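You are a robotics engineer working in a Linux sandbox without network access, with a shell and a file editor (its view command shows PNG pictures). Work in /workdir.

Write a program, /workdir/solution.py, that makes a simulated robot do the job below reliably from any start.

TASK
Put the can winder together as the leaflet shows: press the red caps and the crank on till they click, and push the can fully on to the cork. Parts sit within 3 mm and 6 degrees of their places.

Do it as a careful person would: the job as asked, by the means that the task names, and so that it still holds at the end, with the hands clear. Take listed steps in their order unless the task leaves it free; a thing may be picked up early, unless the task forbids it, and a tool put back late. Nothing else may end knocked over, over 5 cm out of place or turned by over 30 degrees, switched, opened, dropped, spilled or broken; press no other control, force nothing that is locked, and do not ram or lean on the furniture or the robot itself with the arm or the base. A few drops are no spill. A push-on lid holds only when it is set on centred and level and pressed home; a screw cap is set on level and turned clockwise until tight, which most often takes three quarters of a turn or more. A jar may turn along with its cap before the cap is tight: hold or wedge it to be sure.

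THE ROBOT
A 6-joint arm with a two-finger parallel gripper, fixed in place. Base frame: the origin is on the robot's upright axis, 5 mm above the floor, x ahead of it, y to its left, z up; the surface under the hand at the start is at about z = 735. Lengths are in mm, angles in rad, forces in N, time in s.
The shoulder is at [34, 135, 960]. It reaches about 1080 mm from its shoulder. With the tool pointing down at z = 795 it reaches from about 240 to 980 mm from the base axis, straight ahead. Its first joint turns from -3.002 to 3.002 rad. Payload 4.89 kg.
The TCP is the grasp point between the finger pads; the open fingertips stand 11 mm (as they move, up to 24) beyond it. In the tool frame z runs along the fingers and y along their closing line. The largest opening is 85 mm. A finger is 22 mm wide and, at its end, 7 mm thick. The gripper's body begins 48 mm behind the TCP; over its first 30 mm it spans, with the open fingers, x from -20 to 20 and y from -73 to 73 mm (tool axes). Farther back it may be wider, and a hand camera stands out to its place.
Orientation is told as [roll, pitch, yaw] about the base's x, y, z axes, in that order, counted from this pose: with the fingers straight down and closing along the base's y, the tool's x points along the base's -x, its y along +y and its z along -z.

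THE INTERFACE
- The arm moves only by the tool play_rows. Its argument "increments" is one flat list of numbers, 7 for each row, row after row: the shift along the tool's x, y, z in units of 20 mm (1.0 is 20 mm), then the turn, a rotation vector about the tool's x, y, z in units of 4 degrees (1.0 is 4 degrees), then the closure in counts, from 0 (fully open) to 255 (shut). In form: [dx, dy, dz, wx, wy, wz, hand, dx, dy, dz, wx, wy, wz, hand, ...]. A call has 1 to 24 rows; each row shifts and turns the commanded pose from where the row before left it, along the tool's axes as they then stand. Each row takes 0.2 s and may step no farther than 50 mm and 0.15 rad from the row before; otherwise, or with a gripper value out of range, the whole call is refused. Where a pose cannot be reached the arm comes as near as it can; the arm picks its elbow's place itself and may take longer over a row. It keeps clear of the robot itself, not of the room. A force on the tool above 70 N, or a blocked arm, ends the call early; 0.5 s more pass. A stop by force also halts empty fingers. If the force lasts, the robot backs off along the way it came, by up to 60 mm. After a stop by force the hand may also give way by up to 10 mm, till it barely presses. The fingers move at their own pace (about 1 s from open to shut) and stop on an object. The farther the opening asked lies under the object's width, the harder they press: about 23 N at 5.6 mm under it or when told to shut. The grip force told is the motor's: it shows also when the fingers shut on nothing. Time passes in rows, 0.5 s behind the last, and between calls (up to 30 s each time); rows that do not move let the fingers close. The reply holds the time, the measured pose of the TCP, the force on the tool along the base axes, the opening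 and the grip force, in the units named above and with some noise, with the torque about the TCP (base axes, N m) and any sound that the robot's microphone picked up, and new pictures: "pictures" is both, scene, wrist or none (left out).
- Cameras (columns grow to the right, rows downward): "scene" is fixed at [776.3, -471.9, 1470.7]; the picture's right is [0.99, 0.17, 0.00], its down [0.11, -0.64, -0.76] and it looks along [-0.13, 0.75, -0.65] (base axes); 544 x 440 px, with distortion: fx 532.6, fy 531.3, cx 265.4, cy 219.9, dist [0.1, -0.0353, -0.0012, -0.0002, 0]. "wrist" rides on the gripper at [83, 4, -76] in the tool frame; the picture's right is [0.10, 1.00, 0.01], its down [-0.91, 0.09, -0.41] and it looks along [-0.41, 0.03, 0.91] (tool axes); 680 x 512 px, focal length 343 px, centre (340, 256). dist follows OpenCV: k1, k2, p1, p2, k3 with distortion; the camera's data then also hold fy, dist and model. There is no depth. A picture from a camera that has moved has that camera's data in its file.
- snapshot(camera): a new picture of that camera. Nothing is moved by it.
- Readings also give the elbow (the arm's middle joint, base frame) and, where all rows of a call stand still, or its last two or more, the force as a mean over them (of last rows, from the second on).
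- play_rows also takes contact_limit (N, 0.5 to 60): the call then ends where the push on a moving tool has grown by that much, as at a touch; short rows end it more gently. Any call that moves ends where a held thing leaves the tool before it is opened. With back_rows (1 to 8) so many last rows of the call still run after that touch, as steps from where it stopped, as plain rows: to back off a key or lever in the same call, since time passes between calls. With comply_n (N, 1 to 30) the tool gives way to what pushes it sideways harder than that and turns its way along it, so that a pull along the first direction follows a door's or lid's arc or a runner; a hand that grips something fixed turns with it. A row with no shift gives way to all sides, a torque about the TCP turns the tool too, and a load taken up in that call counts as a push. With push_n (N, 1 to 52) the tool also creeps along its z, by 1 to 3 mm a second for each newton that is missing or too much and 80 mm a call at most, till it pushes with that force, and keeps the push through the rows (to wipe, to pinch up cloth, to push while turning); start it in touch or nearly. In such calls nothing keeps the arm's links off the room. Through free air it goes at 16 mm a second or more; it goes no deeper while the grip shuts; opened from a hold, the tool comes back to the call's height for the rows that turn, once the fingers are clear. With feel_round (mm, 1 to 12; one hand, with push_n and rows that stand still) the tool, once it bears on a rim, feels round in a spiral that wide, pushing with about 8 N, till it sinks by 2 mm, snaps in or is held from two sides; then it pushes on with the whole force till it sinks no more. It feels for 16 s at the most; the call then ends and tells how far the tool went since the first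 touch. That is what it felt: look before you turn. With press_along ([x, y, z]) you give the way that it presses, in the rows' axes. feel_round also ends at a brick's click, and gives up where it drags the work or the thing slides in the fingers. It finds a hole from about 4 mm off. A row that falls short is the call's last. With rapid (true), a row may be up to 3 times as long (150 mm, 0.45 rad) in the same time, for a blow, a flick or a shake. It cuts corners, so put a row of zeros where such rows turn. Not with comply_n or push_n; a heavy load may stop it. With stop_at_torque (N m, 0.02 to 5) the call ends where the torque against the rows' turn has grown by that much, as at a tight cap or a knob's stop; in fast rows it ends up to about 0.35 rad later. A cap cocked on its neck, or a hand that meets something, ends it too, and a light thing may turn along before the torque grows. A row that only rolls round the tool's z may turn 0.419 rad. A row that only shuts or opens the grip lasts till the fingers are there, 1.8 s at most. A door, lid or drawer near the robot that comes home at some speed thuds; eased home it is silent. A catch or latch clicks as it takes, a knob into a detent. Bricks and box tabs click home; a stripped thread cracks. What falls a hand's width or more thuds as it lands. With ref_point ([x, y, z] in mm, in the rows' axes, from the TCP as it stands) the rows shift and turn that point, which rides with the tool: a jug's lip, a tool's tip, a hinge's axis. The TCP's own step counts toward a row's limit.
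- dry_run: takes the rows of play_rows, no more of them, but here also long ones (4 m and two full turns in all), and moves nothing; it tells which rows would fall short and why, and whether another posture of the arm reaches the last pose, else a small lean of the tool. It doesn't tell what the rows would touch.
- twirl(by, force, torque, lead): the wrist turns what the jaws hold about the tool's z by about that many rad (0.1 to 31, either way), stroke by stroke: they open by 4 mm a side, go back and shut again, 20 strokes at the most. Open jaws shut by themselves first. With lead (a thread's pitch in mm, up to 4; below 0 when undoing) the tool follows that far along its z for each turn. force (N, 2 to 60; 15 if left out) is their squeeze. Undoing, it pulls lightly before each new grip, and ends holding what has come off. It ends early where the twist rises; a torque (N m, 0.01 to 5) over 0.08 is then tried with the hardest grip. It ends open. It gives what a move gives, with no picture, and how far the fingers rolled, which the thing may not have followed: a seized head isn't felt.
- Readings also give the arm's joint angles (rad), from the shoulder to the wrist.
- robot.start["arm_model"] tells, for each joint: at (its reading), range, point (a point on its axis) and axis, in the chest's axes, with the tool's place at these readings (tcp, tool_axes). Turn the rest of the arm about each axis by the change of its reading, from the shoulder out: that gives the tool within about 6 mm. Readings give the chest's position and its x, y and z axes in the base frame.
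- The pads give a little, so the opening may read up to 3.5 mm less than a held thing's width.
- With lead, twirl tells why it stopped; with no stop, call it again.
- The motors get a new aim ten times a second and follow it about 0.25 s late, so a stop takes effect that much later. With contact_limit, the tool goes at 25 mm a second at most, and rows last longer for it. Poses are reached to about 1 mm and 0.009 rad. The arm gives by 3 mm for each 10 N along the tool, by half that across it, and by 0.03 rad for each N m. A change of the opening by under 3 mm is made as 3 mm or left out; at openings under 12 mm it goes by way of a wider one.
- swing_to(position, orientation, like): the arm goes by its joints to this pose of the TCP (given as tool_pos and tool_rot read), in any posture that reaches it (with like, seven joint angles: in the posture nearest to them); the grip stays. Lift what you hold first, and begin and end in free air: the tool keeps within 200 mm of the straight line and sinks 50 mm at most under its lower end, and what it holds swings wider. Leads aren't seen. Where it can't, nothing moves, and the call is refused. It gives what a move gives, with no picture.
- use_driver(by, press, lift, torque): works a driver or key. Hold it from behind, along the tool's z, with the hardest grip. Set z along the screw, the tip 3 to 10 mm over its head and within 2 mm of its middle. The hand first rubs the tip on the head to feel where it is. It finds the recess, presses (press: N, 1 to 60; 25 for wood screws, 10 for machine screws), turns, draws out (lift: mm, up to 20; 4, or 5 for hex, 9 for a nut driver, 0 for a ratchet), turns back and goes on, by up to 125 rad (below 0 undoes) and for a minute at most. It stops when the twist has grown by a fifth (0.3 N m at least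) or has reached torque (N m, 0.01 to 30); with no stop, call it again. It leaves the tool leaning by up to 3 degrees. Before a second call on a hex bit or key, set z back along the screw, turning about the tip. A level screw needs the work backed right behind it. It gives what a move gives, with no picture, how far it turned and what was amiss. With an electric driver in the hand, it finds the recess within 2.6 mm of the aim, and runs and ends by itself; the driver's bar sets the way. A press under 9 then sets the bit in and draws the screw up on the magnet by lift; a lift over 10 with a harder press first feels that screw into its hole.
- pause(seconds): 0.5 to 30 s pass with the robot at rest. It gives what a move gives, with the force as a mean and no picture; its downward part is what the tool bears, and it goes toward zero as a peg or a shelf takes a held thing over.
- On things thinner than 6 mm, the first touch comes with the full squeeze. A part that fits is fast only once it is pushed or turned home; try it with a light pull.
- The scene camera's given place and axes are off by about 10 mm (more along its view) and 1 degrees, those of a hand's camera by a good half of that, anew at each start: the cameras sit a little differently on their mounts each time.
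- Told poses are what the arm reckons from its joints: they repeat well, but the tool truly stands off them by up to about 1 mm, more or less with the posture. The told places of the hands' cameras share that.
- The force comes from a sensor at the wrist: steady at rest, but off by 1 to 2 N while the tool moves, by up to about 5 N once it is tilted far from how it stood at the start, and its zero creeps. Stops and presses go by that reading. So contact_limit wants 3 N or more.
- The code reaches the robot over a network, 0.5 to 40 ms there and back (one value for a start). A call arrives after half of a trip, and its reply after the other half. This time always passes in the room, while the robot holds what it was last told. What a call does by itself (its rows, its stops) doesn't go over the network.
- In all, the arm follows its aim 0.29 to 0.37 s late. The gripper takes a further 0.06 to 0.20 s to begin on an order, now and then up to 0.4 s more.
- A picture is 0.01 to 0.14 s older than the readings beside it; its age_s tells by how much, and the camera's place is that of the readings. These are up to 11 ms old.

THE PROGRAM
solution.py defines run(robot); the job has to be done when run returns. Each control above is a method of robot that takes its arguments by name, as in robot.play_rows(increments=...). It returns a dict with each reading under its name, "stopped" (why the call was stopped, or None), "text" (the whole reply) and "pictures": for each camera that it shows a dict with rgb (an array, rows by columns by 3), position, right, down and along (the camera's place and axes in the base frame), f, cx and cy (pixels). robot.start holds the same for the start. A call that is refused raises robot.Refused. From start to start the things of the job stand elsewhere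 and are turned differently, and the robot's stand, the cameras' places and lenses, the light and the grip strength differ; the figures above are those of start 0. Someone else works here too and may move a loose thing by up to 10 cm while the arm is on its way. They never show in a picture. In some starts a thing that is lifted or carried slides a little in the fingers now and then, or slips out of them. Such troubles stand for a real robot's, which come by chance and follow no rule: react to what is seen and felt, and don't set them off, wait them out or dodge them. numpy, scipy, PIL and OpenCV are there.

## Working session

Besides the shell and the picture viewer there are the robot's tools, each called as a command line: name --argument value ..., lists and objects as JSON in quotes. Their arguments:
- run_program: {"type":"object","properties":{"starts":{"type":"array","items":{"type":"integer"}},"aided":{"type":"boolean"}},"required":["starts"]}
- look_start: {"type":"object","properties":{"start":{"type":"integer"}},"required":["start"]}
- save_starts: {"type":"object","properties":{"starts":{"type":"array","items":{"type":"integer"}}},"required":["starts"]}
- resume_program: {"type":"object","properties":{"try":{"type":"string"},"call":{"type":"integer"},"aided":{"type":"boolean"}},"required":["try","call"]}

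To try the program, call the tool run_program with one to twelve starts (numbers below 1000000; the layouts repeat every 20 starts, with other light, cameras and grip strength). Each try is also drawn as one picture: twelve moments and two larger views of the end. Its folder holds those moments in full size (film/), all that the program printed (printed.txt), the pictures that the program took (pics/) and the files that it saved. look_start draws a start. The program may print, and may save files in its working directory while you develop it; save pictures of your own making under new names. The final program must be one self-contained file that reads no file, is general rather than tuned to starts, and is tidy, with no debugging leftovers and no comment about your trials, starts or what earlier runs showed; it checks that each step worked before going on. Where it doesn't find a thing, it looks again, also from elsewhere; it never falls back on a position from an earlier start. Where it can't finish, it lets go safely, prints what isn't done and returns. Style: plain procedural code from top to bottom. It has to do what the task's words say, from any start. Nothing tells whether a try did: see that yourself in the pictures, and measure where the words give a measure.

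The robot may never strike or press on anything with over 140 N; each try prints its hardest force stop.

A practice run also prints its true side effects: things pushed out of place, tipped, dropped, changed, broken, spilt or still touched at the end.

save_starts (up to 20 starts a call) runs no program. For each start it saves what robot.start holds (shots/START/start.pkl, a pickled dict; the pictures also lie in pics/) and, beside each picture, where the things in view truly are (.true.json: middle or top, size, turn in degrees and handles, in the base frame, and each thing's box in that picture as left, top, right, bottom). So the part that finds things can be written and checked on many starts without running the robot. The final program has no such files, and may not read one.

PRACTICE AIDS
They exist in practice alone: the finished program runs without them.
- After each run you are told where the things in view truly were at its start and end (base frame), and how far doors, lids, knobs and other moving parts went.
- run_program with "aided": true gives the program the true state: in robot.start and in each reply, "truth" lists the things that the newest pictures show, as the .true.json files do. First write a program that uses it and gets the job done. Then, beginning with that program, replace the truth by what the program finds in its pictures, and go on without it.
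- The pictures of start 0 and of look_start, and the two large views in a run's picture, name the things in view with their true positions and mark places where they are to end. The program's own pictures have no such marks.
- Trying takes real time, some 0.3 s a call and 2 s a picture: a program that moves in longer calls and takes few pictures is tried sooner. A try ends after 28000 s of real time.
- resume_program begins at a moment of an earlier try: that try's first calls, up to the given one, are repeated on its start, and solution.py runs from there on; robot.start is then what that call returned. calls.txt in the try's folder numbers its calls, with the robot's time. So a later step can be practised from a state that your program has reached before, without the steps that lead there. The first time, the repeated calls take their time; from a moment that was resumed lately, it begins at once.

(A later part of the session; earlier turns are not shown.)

```bash
cd /workdir && cat src/40_fit.py src/50_arm.py src/60_views.py
```

```text
# ---------------------------------------------------------------- fitting shapes to pictures
# A view is a picture with its camera's pose. A body is a pair (shape, 4x4 matrix with the scale in it).


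def project(view, points):
    """Pixels of points that are given in the camera's frame."""
    return points[..., :2] / np.maximum(points[..., 2:], 1) * view["f"] + view["centre"]


def pixels(view, points):
    return project(view, apply(inverse(view["camera"]), points))


def sample(image, uv):
    uv = uv.astype(np.float32)
    return cv2.remap(image, uv[..., 0], uv[..., 1], cv2.INTER_LINEAR, borderMode=cv2.BORDER_REPLICATE)


def in_sight(view, uv):
    """Which pixels are in the picture and not behind the hand."""
    height, width = view["clear"].shape
    u, v = np.clip(uv[..., 0], 0, width - 1), np.clip(uv[..., 1], 0, height - 1)
    return view["clear"][v.round().astype(int), u.round().astype(int)]


def hidden(shape, eye, points, grow):
    """Which points lie behind the shape as seen from the eye, all in the shape's frame."""
    behind = np.zeros(len(points), bool)
    sight, middle = points - eye, shape["middle"] - eye
    nearest = sight * np.clip(sight @ middle / (sight ** 2).sum(1), 0, 1)[:, None]
    near = ((nearest - middle) ** 2).sum(1) < (shape["radius"] + abs(grow)) ** 2
    for planes in shape["planes"] if near.any() else ():
        start = planes[:, :3] @ eye + planes[:, 3] - grow
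        rate = sight[near] @ planes[:, :3].T
        rate[abs(rate) < 1e-9] = 1e-9
        crossing = -start / rate
        enters = np.where(rate < 0, crossing, 0).max(1, initial=0)
        leaves = np.where(rate > 0, crossing, 1).min(1, initial=1)
        behind[near] |= enters < leaves
    return behind


def visible_edges(shape, to_camera, view, others, anywhere=False):
    """Indices of the shape's edge points that the view shows, and which of them are on the outline."""
    eye = np.linalg.inv(to_camera)[:3, 3]
    sight = eye - shape["points"]
    first, second = (sight * shape["first"]).sum(1) > 0, (sight * shape["second"]).sum(1) > 0
    seen = apply(to_camera, shape["points"])
    drawn = ((first != second) | (shape["sharp"] & first)) & (seen[:, 2] > 15)
    drawn &= abs((unit(sight) * shape["tangents"]).sum(1)) < 0.97
    chosen = np.flatnonzero(drawn & (anywhere | in_sight(view, project(view, seen))))
    chosen = chosen[~hidden(shape, eye, shape["points"][chosen], -0.1)]
    for other, placed in others:
        to_other = np.linalg.inv(placed) @ view["camera"]
        chosen = chosen[~hidden(other, to_other[:3, 3], apply(to_other, seen[chosen] * 0.985), 0.5)]
    return chosen, (first != second)[chosen]


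def find_edges(view, uv, normal, reach):
    """Offset along each normal to the likeliest colour edge, and that edge's strength."""
    steps = np.arange(-np.ceil(reach) - 2, np.ceil(reach) + 3)
    along = normal[:, None, ::-1] * [-1, 1]
    line = uv[:, None] + steps[None, :, None] * normal[:, None]
    profiles = np.array([sum(sample(layer["tones"], line + k * along) for k in (-2.4, -1.2, 0, 1.2, 2.4)) / 5
                         for layer in view.get("layers", [view])])
    slope = np.linalg.norm(profiles[:, :, 2:] - profiles[:, :, :-2], axis=3).min(0)
    left, middle, right = slope[:, :-2], slope[:, 1:-1], slope[:, 2:]
    merit = (middle >= left) * (middle > right) * middle / (middle + 25) * np.exp(-(steps[2:-2] / reach) ** 2)
    best = np.arange(len(uv)), merit.argmax(1)
    left, middle, right = left[best], middle[best], right[best]
    fraction = np.clip(0.5 * (right - left) / np.maximum(2 * middle - left - right, 1e-6), -0.5, 0.5)
    return steps[2:-2][best[1]] + fraction, middle * (merit[best] > 0)


def match_edges(shape, to_camera, view, others, reach):
    chosen, outline = visible_edges(shape, to_camera, view, others)
    if len(chosen) < 5:
        return None
    points = shape["points"][chosen]
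    uv = project(view, apply(to_camera, points))
    ahead = project(view, apply(to_camera, points + shape["tangents"][chosen] * 0.5))
    normal = unit(ahead - uv)[:, ::-1] * [-1, 1]
    offset, strength = find_edges(view, uv, normal, reach)
    return dict(view=view, points=points, normal=normal, found=uv + normal * offset[:, None], offset=offset,
                clarity=strength ** 2 / (strength ** 2 + 8 ** 2), outline=outline,
                weights=shape["weights"][chosen])


def refine(shape, views, placing, spread, reaches, others=()):
    """Finds the parameters x for which placing(x, view) lays the shape's edges on those of the pictures.

    x is expected near zero, within spread. Also gives the share of the edges that are matched."""
    spread = np.asarray(spread, float)
    x = np.zeros(len(spread))
    for reach in reaches:
        matches = [match_edges(shape, placing(x, view), view, others, reach) for view in views]
        matches = [m for m in matches if m]
        if not matches:
            return x, 0.0

        def misses(x):
            gaps = [project(m["view"], apply(placing(x, m["view"]), m["points"])) - m["found"] for m in matches]
            return (np.vstack(gaps) * normal).sum(1)

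        normal, clarity, outline, weights = (np.concatenate([m[key] for m in matches])
                                             for key in ("normal", "clarity", "outline", "weights"))
        miss = misses(x)
        J = np.array([(misses(x + step) - miss) / 1e-5 for step in np.eye(len(x)) * 1e-5]).T
        for width in (reach, reach / 2, reach / 4, reach / 4):
            w = 0.2 * weights * clarity / (1 + (miss / width) ** 2) ** 2
            step = -np.linalg.solve(J.T @ (J * w[:, None]) + np.diag(spread ** -2), J.T @ (w * miss) + x / spread ** 2)
            x, miss = x + step, miss + J @ step
    counts = weights * np.where(outline, 1, 0.3)
    return x, (counts * clarity * np.exp(-(miss / 1.2) ** 2)).sum() / (counts.sum() + 2)


def nudged(T, x, about):
    """T shifted by x[:3] and turned by x[3:6] about a point."""
    return pose(about + x[:3]) @ turn(x[3:6]) @ pose(-about) @ T


def scaling(factor):
    return np.diag([factor, factor, factor, 1.0])


def fit_pose(shape, T, views, spread, reaches=(6, 4, 2.5, 2), others=(), axes=np.eye(4)):
    """The pose near T that fits the views best, and how well. The spread holds along and about the given axes."""
    middle, frame = apply(T, shape["middle"]), np.kron(np.eye(2), axes[:3, :3])
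    x, quality = refine(shape, views, lambda x, view: inverse(view["camera"]) @ nudged(T, frame @ x, middle),
                        spread, reaches, others)
    return nudged(T, frame @ x, middle), quality


def edge_maps(view, shrink):
    """For eight directions, how clearly an edge runs through or near each pixel of the shrunken picture."""
    if ("edges", shrink) not in view and "layers" in view:
        view["edges", shrink] = np.min([edge_maps(layer, shrink) for layer in view["layers"]], axis=0)
    if ("edges", shrink) not in view:
        small = cv2.resize(view["tones"], None, fx=1 / shrink, fy=1 / shrink, interpolation=cv2.INTER_AREA)
        du, dv = (cv2.Sobel(small, -1, *order, scale=0.25) for order in ((1, 0), (0, 1)))
        uu, vv, uv = (du * du).sum(2), (dv * dv).sum(2), (du * dv).sum(2)
        direction, clarity = 0.5 * np.arctan2(2 * uv, uu - vv), (uu + vv) / (uu + vv + 22 ** 2)
        maps = [clarity * np.cos(direction - k * np.pi / 8) ** 10 for k in range(8)]
        maps = [cv2.GaussianBlur(cv2.dilate(m, np.ones((3, 3))), (0, 0), 1.0) for m in maps]
        view["edges", shrink] = np.array(maps, np.float16)
    return view["edges", shrink]


def rate_shifts(shape, T, shifts, views, others=(), tint=None):
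    """For each shift of the pose T, how well the shape's edges, and its colour if given, agree with the views."""
    total, weight = np.zeros(len(shifts)), np.full(len(shifts), 10.0)
    for view in views:
        to_camera = inverse(view["camera"]) @ T
        chosen, outline = visible_edges(shape, to_camera, view, others, anywhere=True)
        if len(chosen) < 5:
            continue
        length = np.cumsum(shape["weights"][chosen] * np.where(outline, 1, 0.5))
        picks = np.searchsorted(length, np.linspace(0, length[-1], 60, endpoint=False))
        chosen, outline = chosen[picks], outline[picks]
        points = apply(to_camera, shape["points"][chosen])
        along, outward = (project(view, points + 0.2 * v[chosen] @ to_camera[:3, :3].T) - project(view, points)
                          for v in (shape["tangents"], shape["first"] + shape["second"]))
        normal = unit(along)[:, ::-1] * [-1, 1]
        normal *= np.where((normal * outward).sum(1) < 0, -1, 1)[:, None]
        uv = project(view, points + (shifts @ view["camera"][:3, :3])[:, None])
        shrink = int(2 ** np.clip(np.round(np.log2(1.3 * view["f"] / points[:, 2].mean())), 0, 2))
        maps = edge_maps(view, shrink)
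        u, v = np.clip((uv + 0.5) // shrink, 0, np.array(maps.shape[:0:-1]) - 1).astype(int).transpose(2, 0, 1)
        merit = maps[np.round(heading(normal.T) * 8 / np.pi).astype(int) % 8, v, u].astype(float)
        if tint is not None:
            within, without = (sample(tint(view), uv + side * 3 * shrink * normal) for side in (-1, 1))
            merit = merit * (0.3 + 0.7 * within) + 0.5 * (within - outline * without)
        seen = in_sight(view, uv)
        total, weight = total + (merit * seen).sum(1), weight + seen.sum(1)
    return total / weight


def best_placings(shape, poses, radius, views, others=(), tint=None, keep=1, axes=np.eye(4)):
    """Slides each pose over a disc in the x-y plane of the axes; gives the best few outcomes."""
    shifts = grid(*[np.arange(-radius, radius + 1, 4)] * 2).reshape(-1, 3)
    shifts = shifts[np.linalg.norm(shifts, axis=1) <= radius + 2] @ axes[:3, :3].T
    outcomes = []
    for T in poses:
        merit = rate_shifts(shape, T, shifts, views, others, tint)
        outcomes.append((merit.max(), shifted(T, shifts[merit.argmax()])))
    return [T for _, T in sorted(outcomes, key=lambda outcome: -outcome[0])[:keep]]


# ---------------------------------------------------------------- the arm and what is in its way

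TOOL_DOWN = pose(axes=np.diag([-1.0, 1.0, -1.0]))
FULL_OPENING = 85


def arm_sizes(start):
    model = start["arm_model"]
    points, axes = np.array(model["point"]), np.array(model["axis"])
    across = axes[1]
    links = [np.linalg.norm(np.cross(points[b] - points[a], across)) for a, b in ((1, 3), (3, 4))]
    return SimpleNamespace(origin=points[0] + start["chest position"], length=sum(links),
                           offset=(points[5] - points[0]) @ across, wrist=abs((points[6] - points[5]) @ axes[5]),
                           tool=(np.array(model["tcp"]) - points[5]) @ axes[6], roll=model["range"][6][1])


def arm_posture(job, position, pointing):
    """How far the arm is stretched for a tool that points this way, and the direction of its last link."""
    arm = job.arm
    wrist = position - arm.tool * pointing - arm.origin
    swing = heading(wrist) - np.arcsin(min(1, arm.offset / np.hypot(*wrist[:2])))
    across = np.array([-np.sin(swing), np.cos(swing), 0])
    link = unit(np.cross(pointing, across))
    return np.linalg.norm(wrist - arm.wrist * link - arm.offset * across), link


def wrist_roll(job, T):
    link = arm_posture(job, T[:3, 3], T[:3, 2])[1]
    return np.arctan2(T[:3, 1] @ link, -T[:3, 0] @ link)


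def spare_reach(job, T):
    return job.arm.length - arm_posture(job, T[:3, 3], T[:3, 2])[0]


def reachable(job, T):
    return 12 < spare_reach(job, T) < 0.72 * job.arm.length and abs(wrist_roll(job, T)) < job.arm.roll - 0.15


def drawn_in(job, T):
    """The pose, moved toward the robot if it is beyond reach."""
    inward = unit((job.arm.origin - T[:3, 3]) * [1, 1, 0])
    for _ in range(3):
        T = shifted(T, inward * max(0, 10 - spare_reach(job, T)))
    return T


def straight_path(job, start, end, step=45):
    """Poses, one for each row, from start to end; the wrist turns the way that keeps it inside its range."""
    rolls = wrist_roll(job, start), wrist_roll(job, end)
    count = 1
    while True:
        path = [start]
        for t in np.arange(1, count) / count:
            between = start * (1 - t) + end * t
            position, pointing, roll = between[:3, 3], unit(between[:3, 2]), np.interp(t, (0, 1), rolls)
            link = arm_posture(job, position, pointing)[1]
            x = -np.cos(roll) * link - np.sin(roll) * np.cross(pointing, link)
            path.append(drawn_in(job, pose(position, np.c_[x, np.cross(pointing, x), pointing])))
        path.append(end)
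        steps = [inverse(a) @ b for a, b in zip(path, path[1:])]
        excess = max(max(np.linalg.norm(s[:3, 3]) / step, np.linalg.norm(rotvec_of(s)) / 0.14) for s in steps)
        if excess <= 1 or count > 150:
            return path[1:]
        count = max(count + 1, int(count * excess))


def fingertip(opening):
    """How far the fingertips stand beyond the TCP; they swing forward as they close."""
    return min(24.5, np.sqrt(57.2 ** 2 - (opening / 2 - 5) ** 2) - 32.2)


def hand_boxes(opening):
    """The hand as boxes (lowest corner, highest corner) in the tool's frame, the fingers first."""
    tip, gap = fingertip(opening), opening / 2
    boxes = []
    for half, inner, outer, back, front in ((11, gap, gap + 8, tip - 7, tip), (11, gap, gap + 15, tip - 38, tip - 7),
                                            (19, gap, gap + 23, tip - 50, tip - 38),
                                            (20, gap - 15, gap + 32, -80, min(tip - 50, -35))):
        boxes += [[(-half, inner, back), (half, outer, front)], [(-half, -outer, back), (half, -inner, front)]]
    boxes += [[(-20, -64, -105), (20, 64, -48)], [(-42, -42, -200), (42, 42, -76)],
              [(-66, -22, -120), (-30, 22, -55)], [(55, -27, -125), (116, 27, -62)],
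              [(-65, -65, -310), (65, 65, -185)]]
    return np.array(boxes, float)


def box_corners(boxes):
    picks = np.array(list(itertools.product((0, 1), repeat=3)))
    return boxes[:, picks, np.arange(3)]


def bodies(job, but=()):
    """Shape and pose of all things whose place is known."""
    return [(thing.shape, thing.pose) for thing in job.things
            if thing.pose is not None and thing is not job.held and not any(thing is other for other in but)]


def obstacles(job, but=()):
    return np.vstack([np.zeros((0, 3))] + [apply(T, shape["skin"]) for shape, T in bodies(job, but)])


def clearance(T, boxes, points):
    """Least distance, up to 40 mm, between the points and the boxes that ride with the pose T."""
    local = apply(inverse(T), points)
    least = 40.0
    local = local[((local > boxes[:, 0].min(0) - least) & (local < boxes[:, 1].max(0) + least)).all(1)]
    for low, high in boxes:
        beyond = np.maximum(low - local, local - high).clip(0)
        least = np.sqrt((beyond ** 2).sum(1).min(initial=least ** 2))
    return least


def ground_height(job, points, rim=0):
    """Height of the work board or else of the table under the points."""
    local = apply(inverse(job.board), points)
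    on_board = (abs(local[..., :2]) < job.shapes["board"]["high"][:2] + rim).all(-1)
    return job.board[2, 3] - np.where(on_board, 0, BOARD_THICKNESS * job.scale)


def ground_clearance(job, T, boxes):
    corners = apply(T, box_corners(boxes))
    return (corners[..., 2] - ground_height(job, corners, rim=3)).min()


def read(job, reply):
    job.reply = reply
    job.tool = pose(reply["tool_pos"], Rotation.from_euler("xyz", reply["tool_rot"]).as_matrix()) @ TOOL_DOWN


def play(job, path, rest=0, pictures=None, **options):
    """Runs the tool's commanded pose along a path and lets it rest for some rows. Tells whether it went all the way."""
    poses = [job.aim] + path + [(path or [job.aim])[-1]] * rest
    steps = [inverse(a) @ b for a, b in zip(poses, poses[1:])]
    rows = np.array([[*step[:3, 3] / 20, *rotvec_of(step) / (4 * DEG), job.closure] for step in steps])
    for first in range(0, len(rows), 24):
        if pictures and first + 24 >= len(rows):
            options["pictures"] = pictures
        read(job, job.robot.play_rows(increments=rows[first:first + 24].ravel().tolist(), **options))
        if job.reply["stopped"]:
            job.aim = job.tool
            return False
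    job.aim = poses[-1]
    return True


def move(job, target, step=45, **options):
    return play(job, straight_path(job, job.aim, target, step), **options)


def trim_aim(job):
    """In free air the tool stands about where it is commanded; this keeps the reckoning of that pose true."""
    error = inverse(job.aim) @ job.tool
    distance, angle = np.linalg.norm(error[:3, 3]), np.linalg.norm(rotvec_of(error))
    share = 0.35 if distance < 1.5 and angle < 0.015 else 1
    job.aim = job.aim @ pose(share * error[:3, 3]) @ turn(share * rotvec_of(error))


def settle(job, target, point=(0, 0, 20)):
    """Moves through free air to a nearby pose, until a point that rides with the tool is just where it should be."""
    for _ in range(4):
        if np.linalg.norm(apply(job.tool, point) - apply(target, point)) < 0.5 and abs(job.tool - target)[:3, :3].max() < 0.01:
            break
        move(job, target, step=15, rest=1)
        trim_aim(job)


def route(job, start, end, height):
    """A path that goes up to a height, across and down."""
    corners = [start] + [drawn_in(job, shifted(T, Z * max(0, height - T[2, 3]))) for T in (start, end)] + [end]
    return [T for a, b in zip(corners, corners[1:]) if not np.allclose(a, b, atol=1e-3) for T in straight_path(job, a, b)]


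def moving_boxes(job, opening):
    """The hand and what it holds."""
    boxes = hand_boxes(opening)
    if job.held is None:
        return [(np.eye(4), boxes)]
    return [(np.eye(4), boxes), (job.hold, np.array([[s.min(0), s.max(0)] for s in job.held.shape["solids"]]))]


def room_at(job, T, movers, points):
    """How much room the hand and its load have at the pose T."""
    return min(min(clearance(T @ place, boxes, points), ground_clearance(job, T @ place, boxes)) for place, boxes in movers)


def plan_route(job, start, end, opening):
    """The lowest route that keeps clear of things, or else the one that keeps clearest."""
    points, movers = obstacles(job), moving_boxes(job, opening)
    ends = [(T, room_at(job, T, movers, points) - 1) for T in (start, end)]
    trials = []
    for height in max(start[2, 3], end[2, 3]) + np.arange(0, 260, 20):
        path = route(job, start, end, height)
        shortfall = 0
        for a, b in zip([start] + path, path):
            for T in straight_path(job, a, b, step=20):
                wanted = min([22] + [least + 0.5 * np.linalg.norm((T - E)[:2, 3]) + 50 * abs(T - E)[:3, :3].max()
                                     for E, least in ends])
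                shortfall = max(shortfall, wanted - room_at(job, T, movers, points))
        if shortfall == 0:
            return path
        trials.append((shortfall, height, path))
    DEBUG('ROUTE shortfall', min(trials)[0])
    return min(trials)[2]


def travel(job, target, **options):
    opening = max(job.reply["grip_width"], FULL_OPENING * (1 - job.closure / 255))
    arrived = play(job, plan_route(job, job.aim, target, opening), rest=1, **options)
    trim_aim(job)
    return arrived


# ---------------------------------------------------------------- looking


def make_view(picture):
    axes = Rotation.from_matrix(np.array([picture["right"], picture["down"], picture["along"]]).T).as_matrix()
    rgb, f, centre = picture["rgb"], picture["f"], np.array([picture["cx"], picture["cy"]]) - 0.5
    if picture.get("dist") is not None:
        lens = np.array([[f, 0, centre[0]], [0, picture["fy"], centre[1]], [0, 0, 1]])
        plain = np.array([[f, 0, centre[0]], [0, f, centre[1]], [0, 0, 1]])
        rgb = cv2.undistort(rgb, lens, np.asarray(picture["dist"], float), None, plain)
    frame = np.zeros(rgb.shape[:2], bool)
    frame[5:-5, 5:-5] = True
    told = pose(picture["position"], axes)
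    return dict(told=told, camera=told, f=f, centre=centre, frame=frame, clear=frame,
                tones=cv2.GaussianBlur(rgb.astype(np.float32), (0, 0), 0.7))


def correct_view(job, view, margin=3):
    """Applies the camera's calibration to a hand view and blanks out the fingers."""
    view["camera"] = view["told"] @ job.camera_error
    clear = view["frame"].astype(np.uint8)
    for corners in box_corners(hand_boxes(view["opening"])[:8] + [[-margin], [margin]]):
        cv2.fillConvexPoly(clear, cv2.convexHull(pixels(view, apply(view["tool"], corners)).astype(np.int32)), 0)
    view["clear"] = clear > 0
    return view


def hand_view(job):
    """What the hand camera sees now."""
    if "wrist" not in (job.reply.get("pictures") or {}):
        play(job, [], rest=1, pictures="wrist")
    view = make_view(job.reply["pictures"]["wrist"])
    view.update(tool=job.tool, opening=job.reply["grip_width"])
    return correct_view(job, view)


def aimed_at(job, target, distance, bearing, dip):
    """The tool pose from which the hand camera looks at the target along a bearing, dipped below the level."""
    sight = job.mount[:3, :3] @ unit(Z - 0.15 * Y)
    T = turn(Z * bearing) @ turn(Y * (dip - np.arctan2(sight[2], -sight[0]))) @ TOOL_DOWN
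    return shifted(T, target - apply(T, job.mount[:3, 3] + sight * distance))


def viewpoint(job, target, distance, bearing, dip, lowest=15, subject=None):
    """A free, reachable pose with an open line of sight to the target, as like the one asked for as may be."""
    points = obstacles(job)
    changes = itertools.product((0, 30, 60, 110), np.arange(-165, 181, 15), np.arange(-40, 21, 10))
    for farther, swung, dipped in sorted(changes, key=lambda c: (c[0] / 40) ** 2 + (c[1] / 30) ** 2 + (c[2] / 12) ** 2):
        if not 20 * DEG <= dip + dipped * DEG <= 90 * DEG:
            continue
        T = aimed_at(job, target, distance + farther, bearing + swung * DEG, dip + dipped * DEG)
        boxes = hand_boxes(FULL_OPENING)
        if not (reachable(job, T) and inside_room(job, T) and ground_clearance(job, T, boxes) > lowest):
            continue
        eye = (T @ job.mount)[:3, 3]
        line = np.array([eye, target + unit(eye - target) * 40])
        lines = [(shape, apply(inverse(placed), line)) for shape, placed in bodies(job, but=[subject])]
        if subject is not None and any(hidden(shape, ends[0], ends[1:], 3)[0] for shape, ends in lines):
            continue
        if clearance(T, boxes, points) > 15:
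            return T
    return None


def inside_room(job, T):
    """Whether the wrist stays over the work place, off the walls beside and behind it."""
    x, y, _ = apply(inverse(job.board) @ T, (0, 0, -job.arm.tool))
    return x > -500 and y < 270


def look_at(job, target, distance, bearing, dip, **limits):
    """A list with one view of the target, or an empty one. The bearing is counted from the board's x axis."""
    T = viewpoint(job, target, distance, bearing * DEG + heading(job.board[:3, 0]), dip * DEG, **limits)
    if T is None:
        return []
    travel(job, T, pictures="wrist")
    return [hand_view(job)]
```

```bash
cd /workdir && cat src/65_find.py src/70_survey.py src/75_track.py
```

```text
# ---------------------------------------------------------------- finding the parts

SURE, PLAUSIBLE = 0.62, 0.42


def ramp(values, low, high):
    return np.clip((values - low) / (high - low), 0, 1)


def hues(tones):
    """Redness, yellowness and lightness, on scales that shading hardly shifts the first two along."""
    red, green, blue = np.moveaxis(np.log(tones + 8), -1, 0)
    return np.array([red - green, green - blue, green])


def tint_of(job, kind, view):
    """How much each pixel looks like a part of this kind, from 0 to 1."""
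    if ("tint", kind) in view:
        return view["tint", kind]
    colour = hues(cv2.GaussianBlur(view["tones"], (0, 0), 1))
    red, yellow, light = colour - job.board_hues[:, None, None]
    fine = np.log(view["tones"][..., 1] + 8)
    grain = cv2.medianBlur(cv2.blur(abs(fine - cv2.medianBlur(fine, 5)), (5, 5)), 5)
    grain /= np.median(grain) + 0.001
    warm = ramp(red, 0.15, 0.27) * ramp(red, 0.85, 0.7)
    off_table = np.linalg.norm((colour - job.table_hues[:, None, None]) * [[[1]], [[1]], [[0.25]]], axis=0)
    steel = ramp(red, 0.04, 0.1) * ramp(red, 0.4, 0.3) * ramp(yellow, 0.5, 0.38) * ramp(off_table, 0.04, 0.1)
    if kind == "cap":
        tint = ramp(red, 0.6, 0.8)
    elif kind == "guide":
        tint = ramp(yellow - red, 0.35, 0.55) * ramp(red, 0.1, 0)
    elif kind == "crank":
        black = ramp(red, 0.04, 0.1) * ramp(red, 0.35, 0.27) * ramp(light, 0.5, 0.2)
        tint = np.maximum(ramp(yellow - 0.5 * red, 0.45, 0.7) * ramp(red, 0, 0.1), 0.6 * black)
    elif kind == "post":
        tint = warm * ramp(job.table_hues[2] - colour[2], 0.1, 0.5)
    elif kind == "can":
        tint = steel
    else:
        tint = warm * (0.3 + 0.7 * ramp(grain, 1.2, 2.5))
        if kind == "spindle":
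            tint = np.maximum(tint, 0.6 * steel)
    view["tint", kind] = tint.astype(np.float32)
    return view["tint", kind]


def surface_height(job, points):
    """Height of what a loose thing would lie on at these points: the base, the board or the table."""
    on_base = (abs(apply(inverse(job.base.pose), points)[..., :2]) < job.base.shape["high"][:2]).all(-1)
    return ground_height(job, points) + on_base * SLAB_TOP * job.scale


def uprighted(T, up, about):
    """T tipped about a point so that its direction `up` points straight up."""
    now = T[:3, :3] @ unit(np.array(up, float))
    axis = np.cross(now, Z) if now[2] > -0.9999 else X
    return nudged(T, np.r_[0, 0, 0, unit(axis) * angle_between(now, Z)], about)


def resting_pose(job, part, up, yaw=0.0):
    """The part at rest on the plane z = 0, its marker over the origin."""
    T = turn(Z * yaw) @ uprighted(np.eye(4), up, np.zeros(3))
    x, y, _ = apply(T, np.array(KINDS[part.kind]["marker"]) * job.scale)
    return shifted(T, (-x, -y, -apply(T, part.shape["corners"])[:, 2].min()))


def turnings(job, part, up):
    """All the ways round that the part can rest with that side up."""
    kind = KINDS[part.kind]
    span = 2 * np.pi / (kind["order"] if abs(unit(np.array(up)) @ kind["axis"]) > 0.999 else 1)
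    radius = np.hypot(*apply(resting_pose(job, part, up), part.shape["corners"])[:, :2].T).max()
    return [resting_pose(job, part, up, yaw) for yaw in np.arange(0, span, 7 / radius)]


def likely_spots(job, part, up, views, near, radius):
    """Spots on the surface over which the views agree on seeing the part's colour, the likeliest first."""
    cells = apply(job.board, grid(np.arange(-600, 680, 6), np.arange(-420, 380, 6)))
    cells[..., 2] = surface_height(job, cells)
    marker = apply(resting_pose(job, part, up), np.array(KINDS[part.kind]["marker"]) * job.scale)
    votes, counts = 0, 0.7
    for view in views:
        free = np.ones(view["clear"].shape, np.float32)
        for shape, T in bodies(job, but=[part, job.base, job.work_board]):
            for corners in shape["solids"]:
                if apply(inverse(view["camera"]) @ T, corners)[:, 2].min() > 10:
                    cv2.fillConvexPoly(free, cv2.convexHull(pixels(view, apply(T, corners)).astype(np.int32)), 0)
        uv = pixels(view, cells + marker)
        seen = in_sight(view, uv) * sample(free, uv)
        votes, counts = votes + seen * sample(tint_of(job, part.kind, view), uv), counts + seen
    votes = (votes / counts).astype(np.float32)
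    votes = cv2.GaussianBlur(votes, (0, 0), 1.5) - 0.8 * cv2.GaussianBlur(votes, (0, 0), 7)
    peaks = (votes == cv2.dilate(votes, np.ones((7, 7)))) & (votes > 0.08)
    if near is not None:
        peaks &= np.linalg.norm((cells - near)[..., :2], axis=2) < radius
    return cells[peaks][np.argsort(-votes[peaks])]


def overlaps(job, part, T):
    """Whether the part at this pose would be inside another thing."""
    points = apply(T, part.shape["middle"] + 0.8 * (part.shape["skin"] - part.shape["middle"]))
    return any(np.any([outside(planes, apply(inverse(placed), points)) < 0 for planes in shape["planes"]], 0).mean() > 0.2
               for shape, placed in bodies(job, but=[part]))


def colour_share(job, part, T, views):
    """How much of the part, if it were at this pose, would have the right colour."""
    points = apply(T, part.shape["skin"][::4])
    values = []
    for view in views:
        uv = pixels(view, points)
        values.extend(sample(tint_of(job, part.kind, view), uv[None])[0][in_sight(view, uv)])
    return np.sum(values) / (len(values) + 1)


def fit_loose(job, part, T, views):
    """Fits a loose part near the pose T. Gives how well it fits, and the pose."""
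    others = bodies(job, but=[part, job.work_board])
    T, _ = fit_pose(part.shape, T, views, (8, 8, 4, 0.1, 0.1, 0.2), (7, 5, 4), others)
    T, quality = fit_pose(part.shape, T, views, (4, 4, 3, 0.1, 0.1, 0.1), (4, 3, 2), others)
    if overlaps(job, part, T):
        return 0.0, T
    return quality * ramp(colour_share(job, part, T, views), -0.1, 0.35), T


def band_lightness(job, T, views):
    """How light the can's wall is next to its mouth, if it is at this pose; there it has a black band."""
    ring = circle(X, 3.2, 25) * job.scale
    values = []
    for view in views:
        facing = (unit(apply(inverse(T), view["camera"][:3, 3]) - ring) * unit(ring * [0, 1, 1])).sum(1) > 0.3
        uv = pixels(view, apply(T, ring))
        values.extend(sample(view["tones"], uv[None])[0, facing & in_sight(view, uv), 1])
    return np.mean(values or [255])


def settled(job, part, quality, T, views):
    """Decides which way round a found part is, and levels its pose if it lies flat."""
    shape, kind = part.shape, KINDS[part.kind]
    flipped = T @ nudged(np.eye(4), np.r_[0, 0, 0, np.roll(kind["axis"], 1) * np.pi], shape["middle"])
    fits = [(quality, T), fit_loose(job, part, flipped, views)]
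    quality, T = max(fits, key=lambda fit: -band_lightness(job, fit[1], views) if part.kind == "can" else fit[0])
    if part.kind == "spool" and T[2, 2] < 0:
        T = T @ nudged(np.eye(4), np.r_[0, 0, 0, X * np.pi], shape["middle"])
    if kind["order"] > 2:
        side = np.roll(kind["axis"], 2 if kind["axis"] is X else 1)
        upward = T[2, :3]
        T = T @ turn(kind["axis"] * np.arctan2(upward @ np.cross(kind["axis"], side), upward @ side))
    up = max((X, Y, Z, -X, -Y, -Z), key=lambda axis: T[2, :3] @ axis)
    if angle_between(T[2, :3], up) < (2 if part.kind == "spindle" else 5) * DEG:
        T, _ = fit_pose(shape, uprighted(T, up, apply(T, shape["middle"])), views, (3, 3, 3, 1e-4, 1e-4, 0.05),
                        (3, 2), bodies(job, but=[part, job.work_board]))
    return quality, T


def search(job, part, views, near=None, radius=0, depth=4):
    """Seeks a loose part in the views, anywhere or about a place. Gives how sure the find is, and the pose."""
    found = [(0.0, None)]
    if part.pose is not None:
        found.append(fit_loose(job, part, part.pose, views))
    cradle = {"spindle": SPINDLE_CRADLE, "can": np.subtract(CAN_CRADLE, KINDS["can"]["marker"])}.get(part.kind)
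    trials = [] if cradle is None else [[job.board @ pose(np.array(cradle) * job.scale)]]
    spots = [(rank + order, spot, up) for order, up in enumerate(KINDS[part.kind]["ups"])
             for rank, spot in enumerate(likely_spots(job, part, up, views, near, radius)[:depth])
             ] if found[-1][0] < SURE else []
    trials += [[shifted(T, spot) for T in turnings(job, part, up)] for _, spot, up in sorted(spots, key=lambda s: s[0])]
    others = bodies(job, but=[part, job.work_board])
    for poses in trials:
        if max(quality for quality, _ in found) >= SURE:
            break
        middle = apply(poses[0], part.shape["middle"])
        showing = sorted((view for view in views if in_sight(view, pixels(view, middle))),
                         key=lambda view: np.linalg.norm(view["camera"][:3, 3] - middle))
        placings = best_placings(part.shape, poses, 20, showing[:4], others,
                                 lambda view: tint_of(job, part.kind, view), keep=3)
        found += [fit_loose(job, part, T, showing[:6]) for T in placings]
    quality, T = max(found, key=lambda fit: fit[0])
    DEBUG('search', part.kind, np.round([f[0] for f in found[1:]], 2))
    return settled(job, part, quality, T, views) if quality > PLAUSIBLE else (quality, None)


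# ---------------------------------------------------------------- finding the work place

TABLE_HEIGHT_GUESS = 738


def rough_board(job, views):
    """Rough pose of the work board: the long dark blue patch on the table, its y axis away from the robot."""
    cell = 10
    cells = grid(np.arange(-700, 1400, cell), np.arange(-1300, 1300, cell)) + Z * (TABLE_HEIGHT_GUESS + BOARD_THICKNESS)
    votes, counts = 0, 0
    for view in views:
        red, green, blue = np.log(view["tones"] + 8).transpose(2, 0, 1)
        uv = pixels(view, cells)
        seen = in_sight(view, uv)
        blueness = sample(blue + 0.5 * green - 1.7 * red, uv)
        dull, deep = np.percentile(blueness[seen], (40, 97))
        votes, counts = votes + seen * (np.clip((blueness - dull) / (deep - dull), 0, 1) - 0.3), counts + seen
    votes = (votes / np.maximum(counts, 1)).astype(np.float32)
    offsets = grid(*[np.arange(-480, 481, cell)] * 2)
    half = job.shapes["board"]["high"][:2]
    trials = []
    for yaw in np.arange(0, 180, 2) * DEG:
        local = apply(turn(-Z * yaw), offsets)[..., :2]
        stencil = 2.0 * (abs(local) < half).all(2) - (abs(local) < half + 50).all(2)
        stencil[(abs(local) < job.shapes["base"]["high"][:2]).all(2)] = -1
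        match = cv2.filter2D(votes, -1, stencil, borderType=cv2.BORDER_CONSTANT)
        trials.append((match.max(), pose(cells.reshape(-1, 3)[match.argmax()]) @ turn(Z * yaw)))
    board = max(trials, key=lambda trial: trial[0])[1]
    return board if board[:3, 1] @ board[:3, 3] > 0 else board @ turn(Z * np.pi)


def make_thing(job, kind, T=None):
    thing = SimpleNamespace(kind=kind, shape=job.shapes[kind], pose=T, mounted=False)
    job.things.append(thing)
    return thing


SURVEY = (  # aim on the board, distance, bearing and dip in degrees
    ((10, 10, 30), 430, 90, 65), ((-300, 0, 0), 400, 135, 65), ((-300, 0, 0), 380, 80, 75),
    ((10, 10, 30), 270, 10, 50), ((10, 10, 30), 215, 90, 80), ((10, 10, 30), 270, 90, 40),
    ((10, 10, 30), 270, 170, 50), ((250, -20, 0), 420, 90, 70), ((330, 0, 0), 420, 20, 70))


def survey_views(job):
    views = []
    for aim, distance, bearing, dip in SURVEY:
        views += look_at(job, apply(job.board, aim), distance, bearing, dip, lowest=135)
    return views


def calibrate(job, views):
    """Finds the base's pose, the kit's scale and the error in the hand camera's told pose, all from the base."""
    shape = kit_shapes(1)["base"]
    guess, radius, turns, sightings = job.board @ pose(BASE_ON_BOARD), 100, np.arange(-10, 11, 2), []
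    for view in views:
        if in_sight(view, pixels(view, apply(guess, job.shapes["base"]["points"]))).mean() < 0.35:
            continue
        poses = [guess @ pose(Z * lift) @ turn(Z * a * DEG) for a in turns for lift in (-20, -10, 0, 10, 20)]
        T, quality = max((fit_pose(job.shapes["base"], T, [view], (20, 20, 20, 0.02, 0.02, 0.05), (8, 6, 4, 3, 2))
                          for T in best_placings(job.shapes["base"], poses, radius, [view], keep=3)),
                         key=lambda fit: fit[1])
        DEBUG("sighting", quality, T[:3, 3], heading(T[:3, 0]) / DEG)
        if quality > 0.65:
            sightings.append((view, pixels(view, apply(T, shape["corners"][:8] * job.scale))))
            if len(sightings) == 1:
                guess, radius, turns = pose(T[:3, 3]) @ turn(Z * heading(T[:3, 0])), 60, (-1.5, 0, 1.5)
    if len(sightings) < 4:
        return None
    spread = np.array([50, 50, 50, 0.0005, 0.0005, 0.1, 0.05, 8, 8, 8, 0.015, 0.015, 0.015])

    def placing(x, view):
        camera = view["told"] @ pose(x[7:10]) @ turn(x[10:])
        return inverse(camera) @ nudged(guess, x, guess[:3, 3]) @ scaling(job.scale + x[6])

    def misses(x):
        gaps = [project(view, apply(placing(x, view), shape["corners"][:8])) - uv for view, uv in sightings]
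        return np.r_[np.ravel(gaps), x / spread]

    rough = least_squares(misses, np.zeros(13), loss="soft_l1", x_scale=spread).x
    x, quality = refine(shape, views, lambda x, view: placing(rough + x, view), spread, (4, 3, 2, 2))
    x += rough
    if quality < 0.6:
        return None
    job.scale, job.camera_error = job.scale + x[6], pose(x[7:10]) @ turn(x[10:])
    job.shapes, job.mount = kit_shapes(job.scale), job.mount @ job.camera_error
    base = nudged(guess, x, guess[:3, 3])
    DEBUG('calibrate', len(sightings), quality, x[6:10], x[10:] / DEG)
    return pose(base[:3, 3]) @ turn(Z * heading(base[:3, 0]))


def hues_at(views, points):
    samples = []
    for view in views:
        uv = pixels(view, points)
        samples.extend(sample(view["tones"], uv)[in_sight(view, uv)])
    return np.median(hues(np.array(samples)), axis=1)


def map_fixtures(job, base, views):
    """Enters the base, the board with its cradles and the leaflet, and notes the colours of board and table."""
    job.things = []
    job.base = make_thing(job, "base", base)
    job.board, _ = fit_pose(job.shapes["board"], base @ pose(-np.array(BASE_ON_BOARD) * job.scale), views,
                            (20, 20, 0.01, 1e-5, 1e-5, 0.03), (12, 8, 4, 2), bodies(job))
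    make_thing(job, "cradles", job.board)
    shape = job.shapes["leaflet"]
    behind = job.board @ pose((0, job.shapes["board"]["high"][1] + 20, -BOARD_THICKNESS * job.scale))
    T = best_placings(shape, [behind @ turn(Z * a * DEG) for a in range(-6, 7)], 90, views, bodies(job))[0]
    T, q = fit_pose(shape, T, views, (9, 9, 2, 0.01, 0.001, 0.02), others=bodies(job))
    DEBUG('leaflet', q, (inverse(behind) @ T)[:3, 3])
    make_thing(job, "leaflet", T)
    job.work_board = make_thing(job, "board", job.board)
    job.board_hues = hues_at(views, apply(job.board, grid(np.r_[-350:-140:10, 160:350:10], np.arange(-120, 121, 10))))
    job.table_hues = hues_at(views, apply(job.board, grid(np.arange(-450, 451, 20), np.arange(-250, -160, 20))))


# ---------------------------------------------------------------- keeping track of things


def middle_of(thing):
    return apply(thing.pose, thing.shape["middle"])


def offset(part, A, B):
    """How far apart two poses of a part are, in mm and in degrees, allowing for its symmetry."""
    kind, change = KINDS[part.kind], inverse(A) @ B
    distance = np.linalg.norm(apply(change, part.shape["middle"]) - part.shape["middle"])
    if kind["order"] > 2:
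        return distance, angle_between(change[:3, :3] @ kind["axis"], kind["axis"]) / DEG
    return distance, min(np.linalg.norm(rotvec_of(T)) for T in equals(part, change)) / DEG


def look_around(job, target, distance, bearings=(50, 130), dip=55, **limits):
    now = heading((inverse(job.board) @ job.tool)[:3, 0] * -1) / DEG
    bearings = bearings if abs(bearings[0] - now) < abs(bearings[-1] - now) else bearings[::-1]
    return [view for bearing in bearings for view in look_at(job, target, distance, bearing, dip, **limits)]


def locate(job, part):
    """Finds a loose part from close up; where it isn't, looks farther and farther afield."""
    for reach in ("near", "around", "everywhere", "everywhere"):
        if reach == "everywhere":
            T = search(job, part, survey_views(job), depth=8)[1]
        elif part.pose is None:
            continue
        elif reach == "around":
            views = look_around(job, middle_of(part), 340, (20, 90, 160), 65, lowest=135)
            T = search(job, part, views, middle_of(part), 300)[1]
        else:
            T = part.pose
        for _ in range(3):
            if T is None:
                break
            last, part.pose = part.pose, T
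            views = look_around(job, middle_of(part), 200, subject=part, lowest=60)
            quality, T = search(job, part, views, middle_of(part), 150)
            DEBUG('locate', part.kind, reach, quality, T is not None and np.round(offset(part, T, part.pose), 1))
            SHOW(job, views, part, T)
            if quality > SURE and offset(part, T, part.pose)[0] < 30:
                part.pose = T
                return views
            part.pose = last
    return None


def move_base(job, T):
    """Enters a new pose for the base and all that is mounted on it."""
    change = T @ inverse(job.base.pose)
    for thing in job.things:
        if thing.mounted or thing is job.base:
            thing.pose = change @ thing.pose


def track_base(job, views):
    """Refits the base, which slides if it is pushed hard. Tells whether it was found."""
    shape, spread, reaches = job.base.shape, (3, 3, 0.5, 1e-4, 1e-4, 0.02), (10, 6, 4, 2.5, 2)
    others = bodies(job, but=[job.base, job.work_board]) + ([(job.held.shape, job.tool @ job.hold)] if job.held else [])
    fits = [fit_pose(shape, job.base.pose, views, spread, reaches, others)]
    if fits[0][1] < 0.75 and views:
        turned = [job.base.pose @ turn(Z * angle * DEG) for angle in range(-30, 31, 2)]
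        fits += [fit_pose(shape, T, views, spread, reaches, others)
                 for T in best_placings(shape, turned, 110, views, others, keep=4)]
    T, quality = max(fits, key=lambda fit: fit[1])
    DEBUG('base', quality, len(fits), (inverse(job.base.pose) @ T)[:3, 3], rotvec_of(inverse(job.base.pose) @ T)[2] / DEG)
    if quality > SURE:
        move_base(job, T)
    return quality > SURE


def halved(view):
    tones, frame = cv2.pyrDown(view["tones"]), view["frame"][::2, ::2]
    return dict(camera=view["camera"], f=view["f"] / 2, centre=view["centre"] / 2, clear=frame, tones=tones)


def fit_hold(job, views):
    """The held part's pose in the hand and how well it fits. The part may have slid down or swung between the pads.

    Only edges that lie on the same pixels in all the views count, as those of the background move. The part's
    size is left a little free, because rounded edges make it look smaller."""
    part, tool, opening = job.held, views[-1]["tool"], views[-1]["opening"]
    view = dict(halved(views[-1]), layers=[halved(view) for view in views])
    fingers = [(make_shape(list(box_corners(hand_boxes(opening + 2)[:8])), spacing=50), tool)]
    to_camera, pads, middle = inverse(view["camera"]) @ tool, Z * (fingertip(opening) - 10), part.shape["middle"]
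    downs = unit(np.array([job.down_at_grip, -tool[2, :3]]) * [1, 0, 1])
    down = unit(downs.sum(0))
    directions = np.array([down, np.cross(Y, down), Y])
    spread = (2, 0.4 + 1.5 * angle_between(*downs), 0.5, 0.01, 0.025, 0.01, 0.02)

    def slid(hold, x):
        return nudged(hold, np.r_[x[:3] @ directions, x[3:6]], pads)

    def fit_from(hold):
        x, quality = refine(part.shape, [view], lambda x, _: to_camera @ slid(hold, x) @ pose(-x[6] * middle) @ scaling(1 + x[6]),
                            spread, (5, 3, 2), fingers)
        return quality - 0.02 * np.sqrt(sum(offset(part, slid(hold, x), job.hold))), quality, slid(hold, x)

    fits = []
    for slides, swings in (((0, -3, 3, 6, 9, 12), (0, -3, 3, -6, 6)), ((0, 4, 8, 12, 16, 20), np.r_[-45:-8:4, 9:46:4])):
        if not fits or max(fit[1] for fit in fits) < SURE:
            fits += [fit_from(slid(job.hold, np.array([slide, 0, 0, 0, swing * DEG, 0]))) for slide in slides for swing in swings]
    _, quality, hold = max(fits, key=lambda fit: fit[0])
    DEBUG('hold', fits[0][1], quality, apply(hold, middle) - apply(job.hold, middle), rotvec_of(hold @ inverse(job.hold)) / DEG)
    SHOW(job, [dict(views[-1], clear=views[-1]['frame'])], job.held, tool @ hold, views)
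    return hold, quality
```

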